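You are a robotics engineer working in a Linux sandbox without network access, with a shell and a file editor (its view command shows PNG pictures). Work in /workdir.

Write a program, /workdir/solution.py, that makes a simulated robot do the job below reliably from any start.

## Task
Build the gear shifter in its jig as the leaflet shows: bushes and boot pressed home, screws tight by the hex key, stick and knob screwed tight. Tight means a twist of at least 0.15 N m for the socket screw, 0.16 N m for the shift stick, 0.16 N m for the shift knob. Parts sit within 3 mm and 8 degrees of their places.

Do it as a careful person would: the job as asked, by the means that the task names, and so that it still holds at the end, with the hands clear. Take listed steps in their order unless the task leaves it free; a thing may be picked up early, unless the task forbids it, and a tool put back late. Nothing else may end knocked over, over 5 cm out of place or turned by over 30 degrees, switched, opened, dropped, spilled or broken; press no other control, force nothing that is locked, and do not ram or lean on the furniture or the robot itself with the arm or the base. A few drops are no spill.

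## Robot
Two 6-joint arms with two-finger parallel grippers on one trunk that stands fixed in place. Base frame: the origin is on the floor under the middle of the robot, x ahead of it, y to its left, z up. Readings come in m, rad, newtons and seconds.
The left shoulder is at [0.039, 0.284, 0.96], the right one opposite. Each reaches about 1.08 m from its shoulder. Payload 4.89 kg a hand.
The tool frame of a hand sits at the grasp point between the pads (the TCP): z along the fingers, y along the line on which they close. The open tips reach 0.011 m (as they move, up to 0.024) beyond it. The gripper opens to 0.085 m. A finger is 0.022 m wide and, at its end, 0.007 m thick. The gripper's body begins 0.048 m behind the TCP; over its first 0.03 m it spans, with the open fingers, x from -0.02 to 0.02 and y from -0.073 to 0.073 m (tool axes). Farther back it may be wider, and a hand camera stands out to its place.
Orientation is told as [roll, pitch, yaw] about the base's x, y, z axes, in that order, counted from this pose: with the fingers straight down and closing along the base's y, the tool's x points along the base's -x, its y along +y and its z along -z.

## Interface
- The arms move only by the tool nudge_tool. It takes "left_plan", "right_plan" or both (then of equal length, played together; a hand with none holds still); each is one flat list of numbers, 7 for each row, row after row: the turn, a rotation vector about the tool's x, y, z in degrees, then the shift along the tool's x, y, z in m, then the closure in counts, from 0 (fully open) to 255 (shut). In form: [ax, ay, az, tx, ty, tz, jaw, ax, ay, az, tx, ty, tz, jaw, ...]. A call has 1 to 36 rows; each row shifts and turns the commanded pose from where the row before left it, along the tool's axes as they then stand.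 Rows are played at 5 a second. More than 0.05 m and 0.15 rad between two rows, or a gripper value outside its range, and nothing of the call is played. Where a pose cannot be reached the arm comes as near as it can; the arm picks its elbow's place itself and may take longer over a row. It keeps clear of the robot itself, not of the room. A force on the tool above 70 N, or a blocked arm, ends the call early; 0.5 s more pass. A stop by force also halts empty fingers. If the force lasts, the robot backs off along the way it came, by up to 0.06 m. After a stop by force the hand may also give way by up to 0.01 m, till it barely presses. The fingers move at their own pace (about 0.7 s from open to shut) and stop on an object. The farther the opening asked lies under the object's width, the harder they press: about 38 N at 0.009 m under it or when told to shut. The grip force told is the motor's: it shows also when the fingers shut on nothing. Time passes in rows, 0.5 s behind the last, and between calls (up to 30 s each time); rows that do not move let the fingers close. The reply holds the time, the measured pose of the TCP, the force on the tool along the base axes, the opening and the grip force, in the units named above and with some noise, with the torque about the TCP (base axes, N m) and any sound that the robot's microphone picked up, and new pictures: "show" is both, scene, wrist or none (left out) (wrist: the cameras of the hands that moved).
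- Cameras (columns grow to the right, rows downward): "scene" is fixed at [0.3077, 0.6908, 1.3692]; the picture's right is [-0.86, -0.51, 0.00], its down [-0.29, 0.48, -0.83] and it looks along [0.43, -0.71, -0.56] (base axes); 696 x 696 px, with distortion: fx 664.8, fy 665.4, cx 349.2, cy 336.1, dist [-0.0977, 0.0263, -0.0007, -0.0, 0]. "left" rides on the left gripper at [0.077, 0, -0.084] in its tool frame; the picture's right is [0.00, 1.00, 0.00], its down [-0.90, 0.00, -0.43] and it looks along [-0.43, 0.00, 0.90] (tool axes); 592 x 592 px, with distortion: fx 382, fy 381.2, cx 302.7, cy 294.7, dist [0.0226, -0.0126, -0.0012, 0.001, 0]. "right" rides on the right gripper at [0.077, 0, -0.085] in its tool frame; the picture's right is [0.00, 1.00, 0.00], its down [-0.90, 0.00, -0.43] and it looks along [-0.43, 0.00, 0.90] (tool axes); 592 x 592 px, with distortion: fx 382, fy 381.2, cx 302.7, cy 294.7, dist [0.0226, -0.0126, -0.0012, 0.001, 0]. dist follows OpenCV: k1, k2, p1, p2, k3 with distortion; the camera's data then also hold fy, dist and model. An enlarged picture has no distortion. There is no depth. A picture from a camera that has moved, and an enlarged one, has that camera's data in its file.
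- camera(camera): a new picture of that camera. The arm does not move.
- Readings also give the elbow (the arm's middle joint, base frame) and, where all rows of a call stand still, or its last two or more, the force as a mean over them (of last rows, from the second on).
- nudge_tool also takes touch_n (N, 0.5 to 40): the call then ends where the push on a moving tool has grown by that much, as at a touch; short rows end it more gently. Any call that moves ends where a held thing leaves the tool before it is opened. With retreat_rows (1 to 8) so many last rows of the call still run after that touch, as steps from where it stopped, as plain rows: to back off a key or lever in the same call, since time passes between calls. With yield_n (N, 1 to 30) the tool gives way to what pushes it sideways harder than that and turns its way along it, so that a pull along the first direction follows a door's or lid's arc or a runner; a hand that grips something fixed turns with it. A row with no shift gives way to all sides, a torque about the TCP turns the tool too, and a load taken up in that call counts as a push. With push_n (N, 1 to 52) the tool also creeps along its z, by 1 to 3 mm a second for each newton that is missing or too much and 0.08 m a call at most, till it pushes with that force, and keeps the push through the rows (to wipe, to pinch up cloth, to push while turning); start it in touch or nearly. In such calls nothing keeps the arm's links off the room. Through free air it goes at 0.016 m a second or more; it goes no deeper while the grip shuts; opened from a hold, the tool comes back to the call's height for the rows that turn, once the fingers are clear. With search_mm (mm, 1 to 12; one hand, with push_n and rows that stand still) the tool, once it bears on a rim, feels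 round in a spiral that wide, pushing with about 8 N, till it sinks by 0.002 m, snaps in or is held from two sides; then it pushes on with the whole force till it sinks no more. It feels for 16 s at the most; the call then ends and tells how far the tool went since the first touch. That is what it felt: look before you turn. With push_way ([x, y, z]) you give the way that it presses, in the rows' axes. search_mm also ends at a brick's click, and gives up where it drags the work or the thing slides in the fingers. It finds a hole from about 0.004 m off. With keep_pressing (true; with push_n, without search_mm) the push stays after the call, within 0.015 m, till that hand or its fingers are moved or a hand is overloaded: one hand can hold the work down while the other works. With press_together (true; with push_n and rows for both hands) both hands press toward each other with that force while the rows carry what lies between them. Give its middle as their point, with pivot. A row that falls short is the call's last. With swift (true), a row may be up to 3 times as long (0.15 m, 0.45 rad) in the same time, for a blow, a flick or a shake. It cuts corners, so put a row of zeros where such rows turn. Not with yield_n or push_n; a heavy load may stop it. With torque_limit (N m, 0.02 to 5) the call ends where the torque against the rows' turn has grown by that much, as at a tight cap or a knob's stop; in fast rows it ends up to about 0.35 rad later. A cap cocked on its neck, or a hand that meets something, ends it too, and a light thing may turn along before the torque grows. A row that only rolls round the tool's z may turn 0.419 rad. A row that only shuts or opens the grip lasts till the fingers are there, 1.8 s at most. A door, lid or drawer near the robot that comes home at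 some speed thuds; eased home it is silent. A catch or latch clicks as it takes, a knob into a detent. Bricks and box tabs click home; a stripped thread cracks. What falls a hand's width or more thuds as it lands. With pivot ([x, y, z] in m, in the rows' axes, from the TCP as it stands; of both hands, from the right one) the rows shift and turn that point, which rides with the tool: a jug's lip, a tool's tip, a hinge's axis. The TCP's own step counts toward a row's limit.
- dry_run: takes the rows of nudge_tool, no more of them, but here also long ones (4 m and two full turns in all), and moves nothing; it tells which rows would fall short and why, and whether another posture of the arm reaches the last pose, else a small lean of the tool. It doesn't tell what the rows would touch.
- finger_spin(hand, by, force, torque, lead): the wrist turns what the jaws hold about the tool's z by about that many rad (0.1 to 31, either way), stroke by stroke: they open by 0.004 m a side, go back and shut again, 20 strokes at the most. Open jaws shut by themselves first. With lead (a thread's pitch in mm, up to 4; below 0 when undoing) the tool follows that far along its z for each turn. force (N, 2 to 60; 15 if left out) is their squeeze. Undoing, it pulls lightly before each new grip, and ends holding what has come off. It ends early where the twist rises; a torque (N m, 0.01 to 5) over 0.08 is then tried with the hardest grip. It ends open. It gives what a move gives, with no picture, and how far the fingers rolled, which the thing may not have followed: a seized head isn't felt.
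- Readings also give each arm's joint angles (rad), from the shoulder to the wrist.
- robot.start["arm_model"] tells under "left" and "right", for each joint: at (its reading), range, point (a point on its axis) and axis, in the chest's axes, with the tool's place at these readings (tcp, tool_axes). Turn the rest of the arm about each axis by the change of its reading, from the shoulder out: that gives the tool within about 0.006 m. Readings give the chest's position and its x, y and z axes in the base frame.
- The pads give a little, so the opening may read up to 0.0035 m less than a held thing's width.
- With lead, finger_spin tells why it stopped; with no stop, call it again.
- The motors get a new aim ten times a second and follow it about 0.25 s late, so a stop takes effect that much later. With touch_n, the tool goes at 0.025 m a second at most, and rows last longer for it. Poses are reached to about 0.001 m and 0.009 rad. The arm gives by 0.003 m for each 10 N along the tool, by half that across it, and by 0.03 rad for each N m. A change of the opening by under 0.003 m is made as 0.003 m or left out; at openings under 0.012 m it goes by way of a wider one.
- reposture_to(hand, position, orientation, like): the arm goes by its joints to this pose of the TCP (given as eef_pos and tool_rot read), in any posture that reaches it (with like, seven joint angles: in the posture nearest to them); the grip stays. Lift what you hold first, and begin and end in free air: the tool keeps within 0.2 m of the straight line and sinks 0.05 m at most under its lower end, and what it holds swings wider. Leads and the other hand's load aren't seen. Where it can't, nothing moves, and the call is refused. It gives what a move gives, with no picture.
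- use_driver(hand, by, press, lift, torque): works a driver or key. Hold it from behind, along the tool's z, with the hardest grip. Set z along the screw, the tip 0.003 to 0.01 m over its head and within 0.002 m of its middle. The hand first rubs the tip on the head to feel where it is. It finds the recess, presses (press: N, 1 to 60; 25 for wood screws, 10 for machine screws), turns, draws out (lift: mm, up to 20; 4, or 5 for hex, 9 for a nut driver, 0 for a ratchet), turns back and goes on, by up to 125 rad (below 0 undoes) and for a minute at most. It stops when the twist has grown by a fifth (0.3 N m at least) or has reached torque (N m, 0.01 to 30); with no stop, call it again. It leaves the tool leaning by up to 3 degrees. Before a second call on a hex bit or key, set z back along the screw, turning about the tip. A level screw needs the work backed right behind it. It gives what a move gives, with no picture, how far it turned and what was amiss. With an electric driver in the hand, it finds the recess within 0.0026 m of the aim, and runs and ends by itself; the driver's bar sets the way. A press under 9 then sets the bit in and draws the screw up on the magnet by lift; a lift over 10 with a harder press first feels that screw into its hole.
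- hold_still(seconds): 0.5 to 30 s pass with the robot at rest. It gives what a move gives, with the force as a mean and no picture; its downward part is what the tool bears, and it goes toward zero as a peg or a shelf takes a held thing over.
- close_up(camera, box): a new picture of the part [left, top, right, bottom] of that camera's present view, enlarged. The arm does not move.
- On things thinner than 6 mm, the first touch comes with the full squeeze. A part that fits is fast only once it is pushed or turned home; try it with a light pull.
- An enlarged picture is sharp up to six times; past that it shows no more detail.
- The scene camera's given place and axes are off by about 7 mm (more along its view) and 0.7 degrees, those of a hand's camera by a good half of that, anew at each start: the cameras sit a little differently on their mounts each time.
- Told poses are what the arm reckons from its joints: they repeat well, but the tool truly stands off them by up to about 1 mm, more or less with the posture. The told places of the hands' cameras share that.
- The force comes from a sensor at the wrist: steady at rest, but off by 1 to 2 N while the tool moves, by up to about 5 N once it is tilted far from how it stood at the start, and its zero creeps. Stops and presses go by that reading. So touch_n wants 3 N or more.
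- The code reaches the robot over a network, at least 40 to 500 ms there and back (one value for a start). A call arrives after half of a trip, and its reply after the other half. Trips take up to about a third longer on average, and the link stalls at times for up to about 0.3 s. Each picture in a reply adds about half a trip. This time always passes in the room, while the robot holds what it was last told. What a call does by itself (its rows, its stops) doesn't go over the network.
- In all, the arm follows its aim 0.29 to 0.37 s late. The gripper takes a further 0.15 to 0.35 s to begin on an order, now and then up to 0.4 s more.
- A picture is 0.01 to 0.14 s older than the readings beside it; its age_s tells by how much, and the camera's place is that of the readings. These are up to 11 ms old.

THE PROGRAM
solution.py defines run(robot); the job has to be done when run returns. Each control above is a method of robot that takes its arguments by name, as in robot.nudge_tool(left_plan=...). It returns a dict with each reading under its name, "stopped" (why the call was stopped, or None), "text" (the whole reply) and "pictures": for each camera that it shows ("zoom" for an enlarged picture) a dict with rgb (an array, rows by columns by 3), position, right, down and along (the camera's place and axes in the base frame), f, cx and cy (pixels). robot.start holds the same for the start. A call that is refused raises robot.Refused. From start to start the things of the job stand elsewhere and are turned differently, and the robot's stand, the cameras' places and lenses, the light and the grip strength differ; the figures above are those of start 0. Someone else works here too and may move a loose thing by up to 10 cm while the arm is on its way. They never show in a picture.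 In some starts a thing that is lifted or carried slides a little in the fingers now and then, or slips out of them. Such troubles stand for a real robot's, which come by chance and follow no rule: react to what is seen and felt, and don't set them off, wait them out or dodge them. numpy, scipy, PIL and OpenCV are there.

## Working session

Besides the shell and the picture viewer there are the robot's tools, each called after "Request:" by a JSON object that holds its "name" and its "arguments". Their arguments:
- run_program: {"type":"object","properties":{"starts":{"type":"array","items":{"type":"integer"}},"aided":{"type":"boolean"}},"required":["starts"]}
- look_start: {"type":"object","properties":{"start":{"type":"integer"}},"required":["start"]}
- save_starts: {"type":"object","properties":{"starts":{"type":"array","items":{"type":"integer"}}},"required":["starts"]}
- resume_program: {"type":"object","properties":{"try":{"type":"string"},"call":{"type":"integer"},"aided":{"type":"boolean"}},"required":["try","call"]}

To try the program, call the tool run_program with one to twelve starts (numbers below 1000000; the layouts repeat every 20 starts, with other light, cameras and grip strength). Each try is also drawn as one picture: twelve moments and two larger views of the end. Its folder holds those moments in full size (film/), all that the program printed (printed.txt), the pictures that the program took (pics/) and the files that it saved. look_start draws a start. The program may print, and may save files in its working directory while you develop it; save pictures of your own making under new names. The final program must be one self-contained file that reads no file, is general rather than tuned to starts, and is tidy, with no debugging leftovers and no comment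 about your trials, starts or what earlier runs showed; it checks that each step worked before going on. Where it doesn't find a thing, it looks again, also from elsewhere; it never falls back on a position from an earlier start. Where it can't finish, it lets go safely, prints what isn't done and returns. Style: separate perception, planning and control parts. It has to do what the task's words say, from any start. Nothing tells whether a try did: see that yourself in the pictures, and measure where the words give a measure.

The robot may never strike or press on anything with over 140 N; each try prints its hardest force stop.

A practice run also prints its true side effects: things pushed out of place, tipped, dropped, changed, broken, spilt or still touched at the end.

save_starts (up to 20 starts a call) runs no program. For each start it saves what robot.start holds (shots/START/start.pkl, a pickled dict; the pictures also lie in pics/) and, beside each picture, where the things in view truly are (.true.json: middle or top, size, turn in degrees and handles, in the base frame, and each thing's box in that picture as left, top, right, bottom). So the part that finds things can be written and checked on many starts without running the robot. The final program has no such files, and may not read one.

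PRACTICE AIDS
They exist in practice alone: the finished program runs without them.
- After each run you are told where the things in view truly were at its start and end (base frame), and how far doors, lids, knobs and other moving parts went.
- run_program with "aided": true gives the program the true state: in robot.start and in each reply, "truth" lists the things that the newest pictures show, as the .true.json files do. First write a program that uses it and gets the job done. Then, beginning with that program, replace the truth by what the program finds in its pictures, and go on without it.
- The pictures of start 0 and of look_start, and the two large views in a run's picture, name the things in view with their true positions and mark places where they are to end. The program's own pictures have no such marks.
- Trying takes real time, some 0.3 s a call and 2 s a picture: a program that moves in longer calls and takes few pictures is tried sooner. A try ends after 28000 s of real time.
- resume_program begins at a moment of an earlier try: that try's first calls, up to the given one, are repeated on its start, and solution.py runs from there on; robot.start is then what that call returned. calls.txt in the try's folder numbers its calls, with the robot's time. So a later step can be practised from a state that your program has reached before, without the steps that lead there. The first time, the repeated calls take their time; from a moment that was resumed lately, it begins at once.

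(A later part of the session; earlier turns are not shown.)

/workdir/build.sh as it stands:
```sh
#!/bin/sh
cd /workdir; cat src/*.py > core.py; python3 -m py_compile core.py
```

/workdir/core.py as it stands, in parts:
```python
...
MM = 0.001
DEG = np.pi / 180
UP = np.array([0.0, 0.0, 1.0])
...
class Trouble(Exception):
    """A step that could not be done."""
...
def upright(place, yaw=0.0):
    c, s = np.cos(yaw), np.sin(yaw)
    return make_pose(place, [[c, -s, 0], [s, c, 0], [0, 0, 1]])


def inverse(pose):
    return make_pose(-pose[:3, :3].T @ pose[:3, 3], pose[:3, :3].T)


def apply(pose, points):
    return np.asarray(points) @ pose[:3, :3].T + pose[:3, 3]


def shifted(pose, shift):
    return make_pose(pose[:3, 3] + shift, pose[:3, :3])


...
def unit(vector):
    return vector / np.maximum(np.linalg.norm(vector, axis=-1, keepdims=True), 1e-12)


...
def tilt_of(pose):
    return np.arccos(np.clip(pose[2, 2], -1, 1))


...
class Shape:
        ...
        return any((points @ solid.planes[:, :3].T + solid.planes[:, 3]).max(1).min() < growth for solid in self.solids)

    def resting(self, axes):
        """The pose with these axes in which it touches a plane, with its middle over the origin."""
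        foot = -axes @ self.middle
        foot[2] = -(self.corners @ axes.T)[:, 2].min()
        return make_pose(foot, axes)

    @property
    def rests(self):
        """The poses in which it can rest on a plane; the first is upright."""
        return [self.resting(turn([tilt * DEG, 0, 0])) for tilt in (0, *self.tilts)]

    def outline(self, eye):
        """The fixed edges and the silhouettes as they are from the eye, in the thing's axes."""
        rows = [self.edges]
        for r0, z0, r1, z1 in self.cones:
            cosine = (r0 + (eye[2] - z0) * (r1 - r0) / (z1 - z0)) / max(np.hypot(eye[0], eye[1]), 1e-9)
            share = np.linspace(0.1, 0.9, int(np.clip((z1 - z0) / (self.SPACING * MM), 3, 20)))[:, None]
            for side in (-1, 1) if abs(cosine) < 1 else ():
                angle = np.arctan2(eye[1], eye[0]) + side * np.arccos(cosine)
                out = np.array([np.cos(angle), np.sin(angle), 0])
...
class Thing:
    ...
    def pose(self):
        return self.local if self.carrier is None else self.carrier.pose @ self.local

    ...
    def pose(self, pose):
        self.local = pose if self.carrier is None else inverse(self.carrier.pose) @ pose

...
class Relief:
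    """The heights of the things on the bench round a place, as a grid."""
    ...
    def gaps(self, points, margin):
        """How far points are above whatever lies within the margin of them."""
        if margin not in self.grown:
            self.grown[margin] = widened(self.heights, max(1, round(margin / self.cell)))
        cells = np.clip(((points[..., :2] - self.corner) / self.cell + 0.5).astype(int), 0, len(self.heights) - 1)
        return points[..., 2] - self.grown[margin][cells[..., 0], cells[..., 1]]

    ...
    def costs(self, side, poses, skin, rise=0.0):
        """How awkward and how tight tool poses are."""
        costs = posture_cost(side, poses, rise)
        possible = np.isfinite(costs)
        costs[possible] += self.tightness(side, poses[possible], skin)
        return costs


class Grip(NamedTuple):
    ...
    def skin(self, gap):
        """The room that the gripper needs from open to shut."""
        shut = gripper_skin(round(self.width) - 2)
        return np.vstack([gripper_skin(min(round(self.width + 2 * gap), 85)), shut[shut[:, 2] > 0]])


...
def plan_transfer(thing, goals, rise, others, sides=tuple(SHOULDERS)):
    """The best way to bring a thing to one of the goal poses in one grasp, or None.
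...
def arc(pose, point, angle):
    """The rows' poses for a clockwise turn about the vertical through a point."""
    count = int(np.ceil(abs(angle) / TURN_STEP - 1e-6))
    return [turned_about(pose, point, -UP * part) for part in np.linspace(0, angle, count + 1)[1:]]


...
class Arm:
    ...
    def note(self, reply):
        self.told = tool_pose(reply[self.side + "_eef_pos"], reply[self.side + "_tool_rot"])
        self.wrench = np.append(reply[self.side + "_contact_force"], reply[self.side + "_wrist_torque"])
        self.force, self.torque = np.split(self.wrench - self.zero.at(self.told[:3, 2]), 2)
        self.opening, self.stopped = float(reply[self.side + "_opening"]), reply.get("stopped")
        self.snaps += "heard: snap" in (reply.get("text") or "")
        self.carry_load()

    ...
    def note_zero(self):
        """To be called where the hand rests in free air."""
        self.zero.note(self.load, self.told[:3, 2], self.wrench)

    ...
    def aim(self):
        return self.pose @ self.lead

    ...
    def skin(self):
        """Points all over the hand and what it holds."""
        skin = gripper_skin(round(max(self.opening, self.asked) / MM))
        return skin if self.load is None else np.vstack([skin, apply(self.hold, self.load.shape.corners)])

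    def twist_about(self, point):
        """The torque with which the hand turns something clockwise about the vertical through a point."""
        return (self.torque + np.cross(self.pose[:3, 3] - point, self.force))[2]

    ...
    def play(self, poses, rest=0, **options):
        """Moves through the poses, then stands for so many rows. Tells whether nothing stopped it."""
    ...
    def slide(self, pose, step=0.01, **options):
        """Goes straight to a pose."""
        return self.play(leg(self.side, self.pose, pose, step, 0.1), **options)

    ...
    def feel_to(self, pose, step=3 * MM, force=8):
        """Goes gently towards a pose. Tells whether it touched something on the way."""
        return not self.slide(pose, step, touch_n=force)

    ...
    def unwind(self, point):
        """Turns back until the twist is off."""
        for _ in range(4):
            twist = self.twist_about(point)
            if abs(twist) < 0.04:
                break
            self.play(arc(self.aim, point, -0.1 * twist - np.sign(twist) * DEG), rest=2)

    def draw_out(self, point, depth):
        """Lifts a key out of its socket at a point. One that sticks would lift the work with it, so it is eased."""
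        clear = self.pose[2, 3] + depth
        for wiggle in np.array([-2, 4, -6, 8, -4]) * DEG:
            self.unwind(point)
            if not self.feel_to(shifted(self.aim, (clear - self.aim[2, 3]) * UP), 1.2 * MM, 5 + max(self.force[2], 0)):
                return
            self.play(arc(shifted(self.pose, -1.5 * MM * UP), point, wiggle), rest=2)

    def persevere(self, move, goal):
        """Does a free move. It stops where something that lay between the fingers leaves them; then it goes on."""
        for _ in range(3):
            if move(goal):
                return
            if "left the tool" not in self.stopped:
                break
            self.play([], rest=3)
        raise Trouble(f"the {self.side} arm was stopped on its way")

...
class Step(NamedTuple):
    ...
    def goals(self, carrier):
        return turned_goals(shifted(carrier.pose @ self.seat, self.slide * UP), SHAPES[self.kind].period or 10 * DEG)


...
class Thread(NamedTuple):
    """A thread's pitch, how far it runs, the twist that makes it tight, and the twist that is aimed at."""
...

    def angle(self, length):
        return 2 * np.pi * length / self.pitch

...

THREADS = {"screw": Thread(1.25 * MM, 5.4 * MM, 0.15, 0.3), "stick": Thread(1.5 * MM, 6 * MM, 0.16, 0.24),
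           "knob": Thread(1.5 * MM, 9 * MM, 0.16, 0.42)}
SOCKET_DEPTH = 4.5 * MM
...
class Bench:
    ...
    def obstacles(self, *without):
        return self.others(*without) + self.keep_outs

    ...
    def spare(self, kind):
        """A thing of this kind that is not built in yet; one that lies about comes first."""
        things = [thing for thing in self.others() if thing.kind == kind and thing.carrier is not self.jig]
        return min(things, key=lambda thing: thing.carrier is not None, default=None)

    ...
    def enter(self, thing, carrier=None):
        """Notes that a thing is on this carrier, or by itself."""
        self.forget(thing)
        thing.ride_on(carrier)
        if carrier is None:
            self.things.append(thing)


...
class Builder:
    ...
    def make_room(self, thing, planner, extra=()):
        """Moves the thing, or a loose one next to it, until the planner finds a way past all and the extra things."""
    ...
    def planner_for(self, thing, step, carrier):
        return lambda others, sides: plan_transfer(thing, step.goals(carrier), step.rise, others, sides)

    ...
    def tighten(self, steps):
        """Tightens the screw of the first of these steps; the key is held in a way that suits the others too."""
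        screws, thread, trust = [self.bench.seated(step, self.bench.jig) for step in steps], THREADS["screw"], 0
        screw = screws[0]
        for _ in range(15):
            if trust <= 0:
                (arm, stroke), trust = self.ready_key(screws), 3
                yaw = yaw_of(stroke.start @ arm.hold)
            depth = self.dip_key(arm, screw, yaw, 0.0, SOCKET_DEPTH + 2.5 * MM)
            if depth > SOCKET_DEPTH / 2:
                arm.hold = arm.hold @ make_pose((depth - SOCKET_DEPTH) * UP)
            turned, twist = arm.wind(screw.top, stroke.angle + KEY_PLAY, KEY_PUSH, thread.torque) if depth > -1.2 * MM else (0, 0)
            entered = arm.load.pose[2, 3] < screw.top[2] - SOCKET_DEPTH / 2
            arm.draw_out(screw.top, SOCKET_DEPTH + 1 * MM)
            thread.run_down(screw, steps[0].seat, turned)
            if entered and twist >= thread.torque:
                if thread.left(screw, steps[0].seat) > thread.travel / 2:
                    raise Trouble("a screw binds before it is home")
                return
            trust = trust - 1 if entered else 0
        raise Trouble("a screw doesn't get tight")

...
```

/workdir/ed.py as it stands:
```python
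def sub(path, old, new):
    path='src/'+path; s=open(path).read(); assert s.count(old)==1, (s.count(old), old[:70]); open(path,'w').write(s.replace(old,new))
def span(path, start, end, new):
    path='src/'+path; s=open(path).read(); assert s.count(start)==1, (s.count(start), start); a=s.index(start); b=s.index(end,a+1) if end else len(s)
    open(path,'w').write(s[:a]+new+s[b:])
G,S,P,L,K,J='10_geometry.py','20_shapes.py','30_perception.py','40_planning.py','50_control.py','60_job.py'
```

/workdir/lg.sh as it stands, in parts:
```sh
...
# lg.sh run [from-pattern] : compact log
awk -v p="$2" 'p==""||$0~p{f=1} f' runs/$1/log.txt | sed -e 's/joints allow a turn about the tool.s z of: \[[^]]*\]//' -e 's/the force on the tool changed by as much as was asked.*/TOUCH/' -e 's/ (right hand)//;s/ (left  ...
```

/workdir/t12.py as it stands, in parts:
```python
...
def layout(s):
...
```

```bash
cd /workdir && cat > e3.py <<'EOF'
from ed import *
sub(K,'''        self.wrench = np.append(reply[self.side + "_contact_force"], reply[self.side + "_wrist_torque"])
''','''        force = reply.get(self.side + "_mean force", reply[self.side + "_contact_force"])
        self.wrench = np.append(force, reply[self.side + "_wrist_torque"])
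''')
span(K,'    def draw_out(self, point, depth):','    def persevere(','''    def draw_out(self, point, depth):
        """Lifts a key out of its socket at a point; one that sticks would lift the work with it, so it is eased.

        Returns the twist that is still read when it is free, which tells by how much the last readings were off.
        """
        clear = self.pose[2, 3] + depth
        for wiggle in np.array([-2, 4, -6, 8, -4]) * DEG:
            self.unwind(point)
            if not self.feel_to(shifted(self.aim, (clear - self.aim[2, 3]) * UP), 1.2 * MM, 5 + max(self.force[2], 0)):
                error = self.twist_about(point)
                self.note_zero()
                return error
            self.play(arc(shifted(self.pose, -1.5 * MM * UP), point, wiggle), rest=2)
        raise Trouble("the key sticks in a screw")

''')
sub(J,'''            arm.draw_out(screw.top, SOCKET_DEPTH + 1 * MM)
''','''            twist -= arm.draw_out(screw.top, SOCKET_DEPTH + 3 * MM)
''')
sub(J,'''            if entered and twist >= thread.torque:
''','''            if entered and twist >= thread.sure:
''')
sub(J,'''    def angle(self, length):''','''    @property
    def sure(self):
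        """A twist that is more than is needed, for all the sensor's noise."""
        return (self.needed + self.torque) / 2

    def angle(self, length):''')
sub(J,'"screw": Thread(1.25 * MM, 5.4 * MM, 0.15, 0.3)','"screw": Thread(1.25 * MM, 5.4 * MM, 0.15, 0.33)')
sub(K,'''        return not self.slide(pose, step, touch_n=force)''','''        return not self.slide(pose, step, touch_n=float(force))''')
EOF
python e3.py && ./build.sh && for r in runs/020_*; do echo "== $r"; grep -n -E "^(fitting|tightening|laying|finding|Stopped|leaving|The shifter)" $r/log.txt | cut -c1-150; done
```

```text
== runs/020_start21
435:tightening the screws: the key slipped out of the fingers
999:tightening the screws: the key slipped out of the fingers
1029:tightening the screws: the key can't be found
1059:tightening the screws: the key can't be found
1089:tightening the screws: the key can't be found
1090:Stopped, as it goes wrong again and again. Not done: tightening the screws, fitting the boot, fitting the stick, fitting the knob.
== runs/020_start22
320:fitting the plate: the plate slipped out of the fingers
379:fitting the screw: the screw slipped out of the fingers
1573:tightening the screws: a screw doesn't get tight
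1576:tightening the screws: the key slipped out of the fingers
1640:tightening the screws: the key can't be found
1693:tightening the screws: the key can't be found
1746:tightening the screws: the key can't be found
1747:Stopped, as it goes wrong again and again. Not done: tightening the screws, fitting the boot, fitting the stick, fitting the knob.
== runs/020_start23
394:fitting the screw: the screw slipped out of the fingers
424:fitting the screw: the screw lies out of the fingers' reach
447:fitting the screw: the screw lies out of the fingers' reach
470:fitting the screw: the screw lies out of the fingers' reach
493:fitting the screw: the screw lies out of the fingers' reach
494:Stopped, as it goes wrong again and again. Not done: fitting the screw, fitting the screw, tightening the screws, fitting the boot, fitting the st
== runs/020_start24
1706:tightening the screws: a screw doesn't get tight
2613:tightening the screws: a screw doesn't get tight
3461:tightening the screws: the key's tip can't be felt out
3657:tightening the screws: the key's tip can't be felt out
4428:tightening the screws: a screw doesn't get tight
4429:Stopped, as it goes wrong again and again. Not done: tightening the screws, fitting the boot, fitting the stick, fitting the knob.
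== runs/020_start26
174:fitting the bush: the bush slipped out of the fingers
1473:tightening the screws: a screw binds before it is home
1546:tightening the screws: a screw binds before it is home
1684:tightening the screws: a screw binds before it is home
1770:tightening the screws: a screw binds before it is home
2442:tightening the screws: a screw binds before it is home
2443:Stopped, as it goes wrong again and again. Not done: tightening the screws, fitting the boot, fitting the stick, fitting the knob.
== runs/020_start30
1957:fitting the stick: there is no free way for the arm
1988:fitting the stick: a move of the right arm was refused: row 1 steps farther than a row can; nothing moved
2029:fitting the stick: a move of the right arm was refused: row 1 steps farther than a row can; nothing moved
2060:fitting the stick: a move of the right arm was refused: row 1 steps farther than a row can; nothing moved
2116:fitting the stick: a move of the right arm was refused: row 1 steps farther than a row can; nothing moved
2117:Stopped, as it goes wrong again and again. Not done: fitting the stick, fitting the knob.
== runs/020_start32
959:tightening the screws: a screw is out of the key's reach
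1094:tightening the screws: a screw is out of the key's reach
1980:tightening the screws: a screw is out of the key's reach
2560:tightening the screws: a screw is out of the key's reach
2655:tightening the screws: a screw is out of the key's reach
2656:Stopped, as it goes wrong again and again. Not done: tightening the screws, fitting the boot, fitting the stick, fitting the knob.
== runs/020_start33
341:fitting the collar: the collar could not be gripped
1254:fitting the boot: the boot doesn't go in
1309:fitting the boot: the boot is not seen in its seat
1459:fitting the knob: the knob is not seen in its seat
1560:The shifter is built.
== runs/020_start34
252:fitting the cap: the cap could not be gripped
405:fitting the screw: the screw slipped out of the fingers
910:tightening the screws: the key's tip can't be felt out
1079:tightening the screws: the key doesn't go back into the holder
1231:tightening the screws: the key doesn't go back into the holder
1383:tightening the screws: the key doesn't go back into the holder
1538:tightening the screws: the key doesn't go back into the holder
1539:Stopped, as it goes wrong again and again. Not done: tightening the screws, fitting the boot, fitting the stick, fitting the knob.
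1696:leaving: the key doesn't go back into the holder
== runs/020_start35
236:fitting the lever: the right arm was stopped on its way
251:fitting the lever: the lever is not where it was
1381:fitting the knob: a move of the left arm was refused: row 1 steps farther than a row can; nothing moved
1412:fitting the knob: a move of the left arm was refused: row 1 steps farther than a row can; nothing moved
1443:fitting the knob: a move of the left arm was refused: row 1 steps farther than a row can; nothing moved
1474:fitting the knob: a move of the left arm was refused: row 1 steps farther than a row can; nothing moved
1505:fitting the knob: a move of the left arm was refused: row 1 steps farther than a row can; nothing moved
1506:Stopped, as it goes wrong again and again. Not done: fitting the knob.
== runs/020_start38
297:fitting the collar: the collar slipped out of the fingers
1403:tightening the screws: a screw is out of the key's reach
1434:tightening the screws: the key's tip can't be felt out
1537:tightening the screws: the key's tip can't be felt out
1575:tightening the screws: the key's tip can't be felt out
1610:tightening the screws: a move of the right arm was refused: row 1 steps farther than a row can; nothing moved
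1611:Stopped, as it goes wrong again and again. Not done: tightening the screws, fitting the boot, fitting the stick, fitting the knob.
1628:leaving: a move of the right arm was refused: row 1 steps farther than a row can; nothing moved
```

```bash
cd /workdir && f(){ echo "=== $1 $2"; sed -n "$(($2-16)),$(($2+$3))p" runs/020_start$1/log.txt | grep -v -E '^\s+(File|raise|self\.|return|arm\.|\^|thing =|if not|~)|Traceback|core.Lost|core.Trouble' | sed -e 's/joints allow a turn about the tool.s z of: \[[^]]*\]//' -e 's/the force on the tool changed by as much as was asked.*/TOUCH/' -e 's/ (right hand)//;s/ (left hand)//' -e 's/  */ /g' -e 's/\[ /[/g' -e 's/ F\[[^]]*\] T\[[^]]*\]//' | cut -c1-210; }; f 21 435 25; f 22 320 22; f 22 379 25; f 23 394 22; f 26 174 20;  f 34 405 20; f 38 297 22
```

```text
=== 21 435
 #240 close_up right
 fit holder 0.75 (775.1 -341.5 772.8 | -0.1 0.1 -64.5) moved [0.11 -0.52 -0.74]
 fit key 0.77 (848.2 -355.1 742.5 | -0.0 0.9 -64.5) moved [-0.28 0.73 -0.16]
 plan key right 5.1 w18 gap12.0 [-0. -23. -64.]
 #241 t572.0 R 4r j130 -> [846.8 -354.3 915.9] [-0.1 -23.2 -64.7] o41.5 g0 
 #242 t574.4 R 8r j130 {'touch_n': 8} -> [846.5 -354.3 885. ] [-0.1 -23.2 -64.7] o41.5 g0 
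 #243 t576.1 R 2r j237 -> [846.5 -354.2 885.2] [-0.1 -23.2 -64.7] o18.0 g40 
 #244 t578.2 R 6r j237 -> [846.3 -353.8 921.8] [-0.1 -23.2 -64.7] o5.3 g0 stopped in row 6: the held thing left the tool; the commanded pose is now the measured one

tightening the screws: the key slipped out of the fingers
 #245 t580.4 R 7r j237 -> [846.2 -353.9 961.9] [-0.1 -23.2 -64.7] o5.3 g0 
 #246 t586.8 R 28r j0 -> [859.5 -496.9 913.4] [-0.1 -36. 94.9] o85.2 g0 
 #247 camera right
 #248 t591.9 R 21r j0 -> [837. -356. 962.2] [0. -0.2 -5.1] o85.2 g0 
 #249 camera right
 #250 t597.5 R 23r j0 -> [866.9 -389.9 937. ] [-0.1 -24. 119.9] o85.2 g0 
 #251 close_up right
 fit holder 0.80 (775.0 -340.6 773.7 | -0.1 0.1 -64.5) moved [-0.19 0.92 0.89]
 > fit_height key 0.0 score 0.80
 #252 t603.2 R 23r j0 -> [864.8 -359.9 941.1] [0. -0.1 -5.1] o85.2 g0 
 #253 close_up right
 fit holder 0.74 (775.1 -340.8 773.4 | 0.0 0.1 -64.6) moved [0.23 -0.2 -0.28]
 > fit_height key 0.0 score 0.67
 plan key right 5.1 w18 gap12.0 [0. -24. -65.]
 #254 t607.4 R 14r j0 -> [846.8 -353.1 946.5] [0. -24. -64.5] o85.2 g0 
 #255 close_up right
 fit holder 0.74 (775.2 -341.6 772.9 | -0.1 0.1 -64.5) moved [0.26 -0.26 -0.54]
 fit key 0.77 (848.2 -355.4 742.6 | -0.1 0.8 -64.7) moved [-0.27 0.67 -0.17]
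 plan key right 5.1 w18 gap12.0 [-0. -23. -65.]
 #256 t609.6 R 4r j130 -> [847.2 -354.3 915.6] [0.1 -23.4 -64.6] o42.0 g0 
 #257 t611.9 R 8r j130 {'touch_n': 8} -> [847.1 -354.2 885.9] [0.1 -23.4 -64.5] o42.0 g0 
 #258 t613.7 R 2r j237 -> [847.1 -354.2 885.8] [0.1 -23.4 -65. ] o18.0 g40 
 #259 t615.6 R 6r j237 -> [847.2 -354.4 921.7] [0.1 -23.4 -65.1] o18.0 g40 
 #260 t622.1 R 28r j237 -> [849.1 -26.1 997.4] [0.2 -24.2 89.6] o18.0 g40 
 #261 close_up right
=== 22 320
 #173 close_up right
 fit plate 0.81 (685.0 52.9 739.8 | -0.0 0.0 49.7) moved [-0.01 -0.03 -0.24]
 plan plate right 2.5 w56 gap6.0 [-0. -30. 50.]
 #174 t419.4 R 8r j52 -> [682.4 49.3 784.6] [0.2 -30. 49.6] o68.0 g0 
 #175 t421.4 R 6r j52 {'touch_n': 8} -> [682.4 49.3 764.1] [0.2 -30. 49.6] o68.0 g0 
 #176 t423.1 R 2r j125 -> [682.3 49.2 764.1] [0.1 -30. 49.7] o56.0 g29 
 #177 t424.7 R 4r j125 -> [682. 48.9 784.2] [0.2 -29.9 49.6] o56.0 g29 
 #178 t427.7 R 17r j125 -> [756.8 0.6 908.1] [0. -30. 70.] o42.8 g0 heard: thud | stopped in row 10: the held thing left the tool; the commanded pose is now the measured one

fitting the plate: the plate slipped out of the fingers
 #179 t429.9 R 7r j125 -> [756.5 0.9 948.2] [0. -30. 70.] o43.2 g0 
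 #180 t433.4 R 13r j0 -> [811.8 -82.6 939.4] [-0.3 -24.1 121.8] o85.3 g0 
 #181 camera right
 #182 t438.3 R 19r j0 -> [747.6 -0.8 963.1] [0.1 -0.1 22. ] o85.3 g0 
 #183 camera right
 > detect plate False ['0.70 [701. 42. 747.] 0']
 #184 t445.1 R 25r j0 -> [731.3 23.3 869.6] [0.1 -24.1 151.1] o85.3 g0 
 #185 close_up right
 #186 t450.8 R 23r j0 -> [714.4 48.1 873.9] [-0.1 -0.2 25.9] o85.3 g0 
 #187 close_up right
 #188 t456.4 R 23r j0 -> [705.4 77.5 869.3] [0.1 -24. -99. ] o85.3 g0 
 #189 close_up right
 fit plate 0.83 (700.3 41.8 739.9 | -0.0 -0.0 -125.6) moved [0.38 0.21 -0.06]
 fit plate 0.74 (700.2 41.8 739.9 | -0.1 -0.1 -125.6) moved [-0.01 0.01 -0.01]
 fit plate 0.80 (700.2 41.7 746.9 | 179.9 -0.1 -125.6) moved [-0.24 -0.14 0.14]
 fit plate 0.71 (700.2 41.7 746.9 | 179.9 -0.1 -125.6) moved [-0.04 -0. -0.03]
 > fit_resting plate 0.74 mid [700.3 41.8 746.9] tilt 0
 plan plate right 0.9 w56 gap6.0 [0. 0. 54.]
 plan plate right 0.9 w56 gap6.0 [0. 0. 54.]
 #190 t466.3 R 27r j0 -> [698.7 40.6 820.8] [0.2 0. 54.2] o85.3 g0 
 #191 close_up right
 fit plate 0.79 (700.1 41.5 739.7 | -0.1 -0.1 -125.5) moved [0.09 0.03 -0.22]
=== 22 379
 #204 close_up right
 fit holder 0.67 (782.6 -342.9 773.2 | -0.0 -0.2 -111.9) moved [-0.18 -0.1 0.11]
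 fit screw 0.66 (802.1 -294.2 743.5 | -0.1 -0.0 -112.0) moved [-0.12 -0.04 0.41]
 plan screw right 0.9 w13 gap6.0 [0. -6. 58.]
 #205 t497.4 R 7r j180 -> [800.8 -297. 826.1] [0.1 -5.9 58. ] o25.3 g0 
 #206 t499.2 R 5r j180 {'touch_n': 8} -> [800.2 -296.5 810.9] [0.1 -5.9 58. ] o25.3 g0 
 #207 t500.8 R 2r j252 -> [800.4 -296.6 810.9] [0.1 -5.9 58. ] o12.7 g29 
 #208 t502.8 R 6r j252 -> [800.7 -297.1 846.7] [0.1 -5.9 58. ] o0.0 g23 stopped in row 6: the held thing left the tool; the commanded pose is now the measured one

fitting the screw: the screw slipped out of the fingers
 #209 t505.1 R 7r j252 -> [800.6 -297.2 887. ] [0. -5.9 58. ] o0.0 g23 
 #210 t509.8 R 19r j0 -> [850.3 -325.6 955.6] [-0.1 -11.9 149.3] o85.3 g0 
 #211 camera right
 #212 t516.1 R 26r j0 -> [790.5 -295.7 963.7] [0.1 -0.1 -0.7] o85.3 g0 
 #213 camera right
 #214 t518.7 R 7r j0 -> [817.4 -295. 896.7] [0.1 0. -0.7] o85.3 g0 
 #215 close_up right
 fit holder 0.54 (782.6 -342.7 774.1 | 0.0 0.0 -111.4) moved [-0.31 0.48 1.01]
 > fit_height screw 0.0 score 0.72
 #216 t525.1 R 26r j0 -> [832.8 -277.4 892. ] [0. -24.1 -150.4] o85.3 g0 
 #217 close_up right
 fit holder 0.60 (782.9 -342.5 773.7 | -0.1 0.0 -111.8) moved [0.47 -0.01 -0.37]
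 > fit_height screw 0.0 score 0.80
 plan screw right 1.1 w13 gap6.0 [-0. -6. -72.]
 plan screw right 1.1 w13 gap6.0 [-0. -6. -72.]
 #218 t530.3 R 16r j0 -> [787.4 -325.7 871.1] [0. -5.9 -71.8] o85.3 g0 
 #219 close_up right
 fit holder 0.65 (782.8 -342.9 773.5 | -0.1 0.0 -111.5) moved [0.13 -0.18 -0.21]
 fit screw 0.69 (789.1 -326.5 743.7 | -0.4 -0.1 -111.5) moved [-0.24 0.21 0.24]
 plan screw right 1.1 w13 gap6.0 [-0. -6. -72.]
 #220 t533.1 R 5r j180 -> [787.4 -325.8 827.3] [-0.5 -5.8 -71.4] o25.3 g0 
 #221 t535.0 R 5r j180 {'touch_n': 8} -> [787.2 -325.7 811.2] [-0.5 -5.8 -71.4] o25.3 g0 
 #222 t536.6 R 2r j252 -> [787.2 -325.7 811.2] [-0.6 -5.7 -71.4] o12.7 g29 
 #223 t538.6 R 6r j252 -> [787.1 -325.5 847.6] [-0.6 -5.7 -71.4] o12.7 g29 
 #224 t543.1 R 18r j252 -> [846.7 -70.7 895.9] [0.1 -5.7 -50.2] o12.7 g29 
=== 23 394
 fit holder 0.69 (787.3 -301.3 773.1 | -0.1 -0.2 -121.1) moved [-0.03 -0.07 -0.08]
 fit screw 0.65 (777.8 -316.4 743.6 | -0.3 -0.2 -121.2) moved [-0.27 -0.05 0.46]
 plan screw right 2.1 w13 gap6.0 [0. -24. 19.]
 #217 t516.5 R 9r j180 -> [773. -317.5 827. ] [0. -24. 19.2] o24.9 g0 
 #218 t518.0 R 4r j180 {'touch_n': 8} -> [773.2 -317.2 814.8] [0. -24. 19.2] o24.9 g0 
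 #219 t519.8 R 2r j252 -> [773.1 -317.2 814.8] [0. -24. 19.2] o12.8 g31 
 #220 t521.7 R 6r j252 -> [772.8 -317.5 850.4] [0. -24. 19.2] o12.8 g31 
 #221 t525.2 R 24r j252 -> [840.1 -116.9 958.7] [0.2 -24.1 36.4] o0.0 g25 heard: thud | stopped in row 13: the held thing left the tool; the commanded pose is now the measured one

fitting the screw: the screw slipped out of the fingers
 #222 t527.4 R 7r j252 -> [840.3 -116.8 998.5] [0.2 -24.2 36.4] o0.0 g26 
 #223 t532.8 R 23r j0 -> [854.7 -118.1 963.3] [-0.2 0.2 162. ] o85.1 g0 
 #224 camera right
 #225 t538.5 R 24r j0 -> [833.3 -117.3 962.9] [-0.2 -0.1 12.3] o85.1 g0 
 #226 camera right
 > detect screw False ['0.14 [819. -127. 766.] 0', '0.00 [644. -126. 766.] 0', '0.00 [645. -63. 766.] 0', '0.00 [864. -110. 766.] 0']
 > detect screw True ['0.36 [838. -99. 751.] 93', '0.34 [837. -91. 751.] 89', '0.29 [828. -163. 807.] 20', '0.26 [806. -201. 805.] 25']
 #227 t548.3 R 22r j0 -> [862.1 -154. 862.7] [0.2 -36. 113.2] o85.1 g0 
 #228 close_up right
 #229 t553.2 R 20r j0 -> [853.1 -94.2 877.8] [-0.1 -0.2 13.4] o85.1 g0 
 #230 close_up right
 #231 t558.1 R 20r j0 -> [841.3 -88. 878.9] [0.1 -11.9 -111.4] o85.1 g0 
 #232 close_up right
 fit screw 0.44 (831.2 -89.5 726.5 | 25.8 10.8 15.5) moved [-0.02 -2.63 -2.73]
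 fit screw 0.39 (831.2 -89.5 726.8 | 25.8 10.9 15.6) moved [0.06 0.01 0.22]
 fit screw 0.74 (832.6 -72.5 748.8 | 87.4 0.1 12.2) moved [-0.26 -0.26 -0.4 ]
 fit screw 0.66 (832.6 -72.5 748.8 | 87.3 0.1 12.3) moved [-0.03 0.05 0.01]
 > fit_resting screw 0.66 mid [838.2 -98.3 750. ] tilt 87
 plan screw None
 plan screw None
 plan screw None
=== 26 174
 #85 close_up left
 fit holder 0.78 (770.2 -287.6 773.6 | -0.1 -0.1 -110.8) moved [-0.22 0.54 0.21]
 fit bush 0.73 (770.5 -151.4 762.5 | -0.2 -0.1 -110.8) moved [-0.1 0.22 0.08]
 plan bush left 1.2 w26 gap6.0 [-0. -12. -61.]
 #86 t238.2 L 5r j142 -> [770.3 -148.4 813.4] [-0.2 -12. -60.7] o37.2 g0 
 #87 t239.9 L 4r j142 {'touch_n': 8} -> [770.3 -148.6 800.6] [-0.2 -12. -60.7] o37.2 g0 
 #88 t241.6 L 2r j213 -> [770.3 -148.6 800.5] [-0.2 -12. -60.6] o25.6 g33 
 #89 t243.6 L 6r j213 -> [770.2 -148.3 835.7] [-0.2 -12. -60.6] o14.4 g0 stopped in row 6: the held thing left the tool; the commanded pose is now the measured one

fitting the bush: the bush slipped out of the fingers
 #90 t245.9 L 7r j213 -> [770.6 -148.4 875.6] [-0.2 -12. -60.7] o14.4 g0 
 #91 t252.2 L 26r j213 -> [420.5 459.8 1079.9] [0.1 -0.2 -0.1] o14.4 g0 
 #92 t258.6 R 27r j0 -> [842.8 -220.9 938.5] [0. -23.9 135.2] o85.3 g0 
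 #93 camera right
 #94 t264.6 R 23r j0 -> [760.1 -151.8 962.4] [-0.3 -0.2 10.6] o85.3 g0 
 #95 camera right
 #96 t271.0 R 24r j0 -> [813.9 -193.5 884.7] [0.2 -36.1 135.3] o85.3 g0 
 #97 close_up right
 fit holder 0.75 (770.2 -288.4 773.5 | -0.1 -0.1 -110.7) moved [-0.03 -0.75 -0.07]
 > fit_height bush 0.0 score 0.90
 #98 t277.4 R 23r j0 -> [786.8 -147.8 899.5] [-0.1 -0.1 10.6] o85.3 g0 
 #99 close_up right
 fit holder 0.77 (770.9 -288.6 773.3 | -0.0 -0.1 -110.7) moved [0.74 -0.22 -0.17]
 > fit_height bush 0.0 score 0.86
 plan bush left 1.4 w26 gap6.0 [-0. -12. -71.]
 plan bush left 1.4 w26 gap6.0 [-0. -12. -71.]
 #100 t283.5 R 20r j0 -> [419.5 -458.8 1079.3] [0. -0.1 0.2] o85.3 g0 
 #101 t290.4 L 29r j0 -> [753.1 -196.4 860. ] [0. -11.9 -70.5] o85.3 g0 
 #102 close_up left
 fit holder 0.74 (769.9 -287.7 773.8 | -0.1 -0.2 -110.8) moved [-0.01 0.56 0.43]
=== 34 405
 #216 close_up left
 fit holder 0.74 (726.7 -227.5 774.0 | -0.2 -0.0 -97.4) moved [-0.03 -0.07 0.13]
 fit screw 0.70 (728.8 -210.0 744.2 | -0.3 -0.0 -97.4) moved [-0.05 0.1 0.22]
 plan screw left 1.1 w13 gap6.0 [-0. -12. -57.]
 #217 t536.9 L 5r j180 -> [728.2 -206.4 827.4] [-0.2 -11.8 -57.3] o25.2 g0 
 #218 t538.8 L 5r j180 {'touch_n': 8} -> [728.1 -206.6 812.2] [-0.2 -11.8 -57.2] o25.2 g0 
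 #219 t540.5 L 2r j252 -> [728.2 -206.6 812.5] [-0.2 -11.8 -57.2] o12.7 g29 
 #220 t542.3 L 6r j252 -> [728.3 -206.4 847.1] [-0.2 -11.8 -57.2] o0.0 g22 stopped in row 6: the held thing left the tool; the commanded pose is now the measured one

fitting the screw: the screw slipped out of the fingers
 #221 t544.7 L 7r j252 -> [728.1 -206.5 887.2] [-0.2 -11.8 -57.2] o0.0 g22 
 #222 t550.9 L 26r j252 -> [421.8 459.5 1080.4] [0. -0.3 -0.1] o0.0 g22 
 #223 t557.5 R 28r j0 -> [822.7 -313.1 913.6] [0.1 -35.8 131.4] o85.3 g0 
 #224 camera right
 #225 t563.6 R 24r j0 -> [718.1 -210.2 962.7] [-0.2 0.2 6.4] o85.3 g0 
 #226 camera right
 #227 t570.5 R 27r j0 -> [738.5 -212.9 897.5] [0.1 -11.9 156.3] o85.3 g0 
 #228 close_up right
 fit holder 0.63 (727.2 -228.3 773.4 | 0.0 -0.0 -97.9) moved [0.89 -0.9 -0.56]
 > fit_height screw 0.0 score 0.69
 #229 t578.3 R 31r j0 -> [745.2 -214. 896.5] [-0.2 -0.1 -18.6] o85.3 g0 
 #230 close_up right
 fit holder 0.68 (727.1 -228.4 773.3 | -0.1 0.0 -97.7) moved [-0.22 -0.07 -0.03]
 > fit_height screw 0.0 score 0.65
 plan screw left 1.2 w13 gap6.0 [-0. -18. -68.]
 plan screw left 1.2 w13 gap6.0 [-0. -18. -68.]
 #231 t584.0 R 18r j0 -> [420. -458.5 1078.6] [0.4 0. -0.2] o85.3 g0 
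 #232 t591.0 L 30r j0 -> [723.1 -240.9 871.5] [-0.1 -17.9 -67.7] o85.3 g0 
 #233 close_up left
 fit holder 0.69 (726.8 -227.9 773.7 | -0.1 0.0 -97.5) moved [-0.12 0.18 0.34]
=== 38 297
 #161 t419.2 R 16r j0 -> [724.6 76.9 834.1] [-0.1 -29.7 81.7] o85.3 g0 
 #162 close_up right
 fit collar 0.86 (728.1 81.0 739.8 | 0.0 -0.0 81.9) moved [-0.12 0.12 -0.2 ]
 plan collar right 2.5 w56 gap6.0 [0. -30. 82.]
 #163 t421.4 R 4r j52 -> [726.8 77. 800.3] [0. -29.7 82.2] o68.0 g0 
 #164 t423.6 R 7r j52 {'touch_n': 8} -> [726.7 76.9 774. ] [0. -29.7 82.2] o68.0 g0 
 #165 t425.5 R 2r j125 -> [726.7 76.8 774.1] [0.1 -30.2 82. ] o55.9 g35 
 #166 t427.1 R 4r j125 -> [727.7 77. 795.1] [0. -30.2 82. ] o49.7 g2 

fitting the collar: the collar slipped out of the fingers
 #167 t428.1 R 7r j125 -> [727.7 76.9 796. ] [0.1 -30.2 82. ] o43.2 g0 stopped in row 1: the held thing left the tool; the commanded pose is now the measured one
 #168 t429.6 R 3r j125 -> [727.6 76.9 796. ] [0. -30.2 82. ] o43.2 g0 
 #169 t431.6 R 6r j125 -> [727.5 76.6 835.2] [0. -30.2 82. ] o43.2 g0 
 #170 t437.6 R 25r j125 -> [418. -459.1 1078. ] [0.1 -0.2 0.2] o43.2 g0 
 #171 t442.3 L 19r j0 -> [717.3 83. 961.9] [0.3 0.1 -17. ] o85.3 g0 
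 #172 camera left
 #173 t448.1 L 23r j0 -> [809.2 143.7 939.6] [-0.1 -23.9 -141.6] o85.3 g0 
 #174 camera left
 > detect collar False ['0.72 [725. 81. 755.] 0']
 #175 t457.1 L 36r j0 -> [736.7 46.9 923.5] [0. -24.1 108.4] o85.3 g0 
 #176 t458.7 L 4r j0 -> [736.5 46.9 878.1] [0. -24.1 108.4] o85.3 g0 
 #177 close_up left
 #178 t464.5 L 23r j0 -> [741.4 77.7 882.7] [0.2 0. -16.6] o85.3 g0 
 #179 close_up left
 #180 t470.3 L 23r j0 -> [775.1 120.4 868.6] [0. -36. -141.5] o85.3 g0 
 #181 close_up left
 fit collar 0.87 (726.2 81.8 740.5 | -0.0 -0.0 82.8) moved [0.09 0.35 0.54]
 fit collar 0.81 (726.2 81.8 740.5 | -0.0 -0.1 82.8) moved [0.01 0.01 0.01]
 fit collar 0.62 (732.6 82.3 747.6 | 97.5 0.0 -97.3) moved [0.18 -0.64 0.27]
 fit collar 0.59 (732.7 82.6 747.6 | 97.4 0.0 -97.3) moved [0.04 0.39 0. ]
 > fit_resting collar 0.81 mid [726.2 81.8 756. ] tilt 0
 plan collar right 2.5 w56 gap6.0 [-0. -30. 83.]
```

```bash
cd /workdir && cat > t42.py <<'EOF'
# offline Monte Carlo of recovery planning for fallen things
from t12 import *
import collections
def built(s,kind):
    b=layout(s)
    for st in STEPS:
        if st.kind==kind or (kind=='key' and st.kind=='boot'): break
        th=b.spare(st.kind); th.pose=b.jig.pose@st.seat; b.enter(th,b.jig)
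    if kind=='key': return b,KEY_RETURN,b.holder
    return b,st,b.jig
def surface(shape):
    pts=[]
    for so in shape.solids:
        c=so.corners; w=np.random.default_rng(0).dirichlet(np.ones(2),300); i=np.random.default_rng(1).integers(0,len(c),(300,2))
        pts+= [c,(c[i]*w[...,None]).sum(1)]
    return np.vstack(pts)
def fall(b,th,rng,rest=None):
    o=th.middle; b.enter(th); rel=Relief(b.obstacles(th),(0.8,0),0.6,1.25*MM); pts=surface(th.shape)
    while True:
        R=th.shape.rests[rest if rest is not None else rng.integers(1,len(th.shape.rests))] if len(th.shape.rests)>1 else th.shape.rests[0]
        spin=rng.uniform(0,2*np.pi) if th.kind not in('key','collar') else 0
        p=o+(b.jig.pose[:3,3]-o)*rng.uniform(0,1)+rng.normal(0,0.04,3)
        if not 0.66<p[0]<1.04: continue
        P=upright((p[0],p[1],0),rng.uniform(0,2*np.pi))@R@upright((0,0,0),spin)
        if th.kind=='lever': P=upright((p[0],p[1],0),rng.uniform(0,2*np.pi))@R@upright((0,0,0),rng.integers(0,4)*np.pi/2)
        g=rel.gaps(apply(P,pts),rel.cell); z=-g.min(); P=shifted(P,z*UP); q=apply(P,pts)
        low=q[q[:,2]<q[:,2].min()+0.6*MM]
        if (np.abs(rel.gaps(low,rel.cell))<1.5*MM).mean()>0.9: break
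    rolled=False
    if th.kind in('pin','screw','stick','lever') and rng.random()<0.5:
        way=unit(np.cross(P[:3,2],UP))*rng.choice([-1,1])
        for k in range(60):
            Q=shifted(P,way*MM); q=apply(Q,pts); low=q[q[:,2]<q[:,2].min()+0.6*MM]
            if rel.gaps(q,rel.cell).min()<-0.5*MM or not 0.66<Q[0,3]<1.04: rolled=True; break
            if (np.abs(rel.gaps(low,rel.cell))<1.5*MM).mean()<0.9: break
            P=Q
    th.pose=P; return rolled
class Dry(Builder):
    def __init__(s,b): s.bench=b; s.log=[]
    def relay(s,thing,goals):
        p=plan_transfer(thing,goals,RELAY_RISE,s.bench.obstacles(thing)); hold=inverse(p.pick)@thing.pose
        c=Relief(s.bench.obstacles(thing),goals[0][:3,3]).costs(p.side,goals@inverse(hold),p.grip.skin(3.5),RELAY_RISE)
        thing.pose=goals[c.argmin()]; s.log.append('%s>%.0f'%(thing.kind[:2],tilt_of(thing.pose)/DEG))
if __name__=='__main__':
    n=int(sys.argv[1])
    for kind in sys.argv[2:]:
        kind,_,rest=kind.partition(':'); rng=np.random.default_rng(5); res=collections.Counter(); t0=time.time(); fails=[]
        for i in range(n):
            s=int(rng.integers(0,20)); b,st,car=built(s,kind); th=b.spare(kind); rolled=fall(b,th,rng,int(rest) if rest else None); P=th.pose
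            job=Dry(b)
            try: job.make_room(th,job.planner_for(th,st,car)); r='ok '+' '.join(job.log)
            except Trouble: r='FAIL '+' '.join(job.log); fails.append('L%d %s z%.0f yaw%.0f %s'%(s,(apply(P,th.shape.middle)[:2]*1000).round(),apply(P,th.shape.corners)[:,2].min()*1000,np.degrees(np.arctan2(P[1,2],P[0,2])),'wall'*rolled))
            res[r]+=1
        print(kind,rest,'%.1fs each'%((time.time()-t0)/n),dict(res)); print('   ',' | '.join(fails[:8]),flush=True)
EOF
(timeout 560 python t42.py 20 screw pin lever stick key > /tmp/a.txt 2>&1 &) ; timeout 560 python t42.py 12 bush:1 bush:2 cup:1 cup:2 cap:2 boot:1 collar:1 plate:1 > /tmp/b.txt 2>&1; sleep 5; cat /tmp/a.txt /tmp/b.txt
```

```text
screw  4.4s each {'ok sc>86': 7, 'ok ': 11, 'FAIL ': 2}
    L15 [ 855. -108.] z740 yaw171  | L18 [963. -34.] z756 yaw49 
bush 1 0.5s each {'ok ': 12}
    
bush 2 3.5s each {'FAIL ': 12}
    L13 [ 886. -212.] z774 yaw67  | L16 [ 787. -251.] z774 yaw165  | L15 [ 723. -119.] z740 yaw24  | L0 [859.  -7.] z760 yaw-113  | L5 [745. -72.] z740 yaw131  | L11 [ 750. -146.] z774 yaw-117  | L11 [ 841. -108.] z740 yaw-69  | L6 [ 768. -160.] z774 yaw83 
cup 1 0.9s each {'ok ': 9, 'ok bo>0': 1, 'FAIL ': 2}
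    L1 [815.  22.] z782 yaw-10  | L12 [984.  -2.] z740 yaw-64 
cup 2 2.5s each {'FAIL ': 12}
    L13 [721.  57.] z740 yaw67  | L16 [841. 171.] z740 yaw-5  | L1 [719. -66.] z740 yaw167  | L6 [756. 100.] z740 yaw-33  | L13 [680. 103.] z740 yaw71  | L8 [913. 119.] z740 yaw-164  | L10 [752. 273.] z740 yaw-12  | L7 [765. 324.] z740 yaw-150 
cap 2 4.3s each {'FAIL ': 12}
    L13 [1004.   77.] z740 yaw67  | L16 [747. 119.] z740 yaw-5  | L1 [887. 160.] z740 yaw77  | L6 [786. -32.] z740 yaw167  | L2 [833. 179.] z740 yaw24  | L12 [722. 289.] z740 yaw-117  | L11 [887. 208.] z740 yaw-64  | L6 [767. -81.] z740 yaw83 
boot 1 0.5s each {'FAIL ': 12}
    L13 [804. 187.] z740 yaw57  | L16 [806. 424.] z740 yaw67  | L5 [706. 198.] z740 yaw-137  | L19 [801. 214.] z740 yaw77  | L19 [671. 216.] z740 yaw-163  | L4 [781. 132.] z740 yaw131  | L3 [832. 170.] z740 yaw55  | L18 [843. 143.] z740 yaw28 
collar 1 4.1s each {'FAIL ': 12}
    L13 [852. 302.] z740 yaw-146  | L16 [730. -49.] z740 yaw110  | L18 [802.  -2.] z740 yaw-160  | L5 [728. -16.] z740 yaw-162  | L15 [672. -29.] z740 yaw-5  | L4 [752. -52.] z740 yaw42  | L19 [757. 231.] z740 yaw177  | L19 [772. 229.] z740 yaw-163 
plate 1 0.9s each {'FAIL ': 12}
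    L13 [926. 199.] z740 yaw67  | L16 [873. 141.] z740 yaw155  | L2 [704.  -3.] z740 yaw24  | L17 [950. 244.] z740 yaw77  | L19 [666. 307.] z740 yaw167  | L4 [754. 123.] z740 yaw-33  | L13 [873. 225.] z740 yaw-72  | L8 [818. 161.] z740 yaw173 
```

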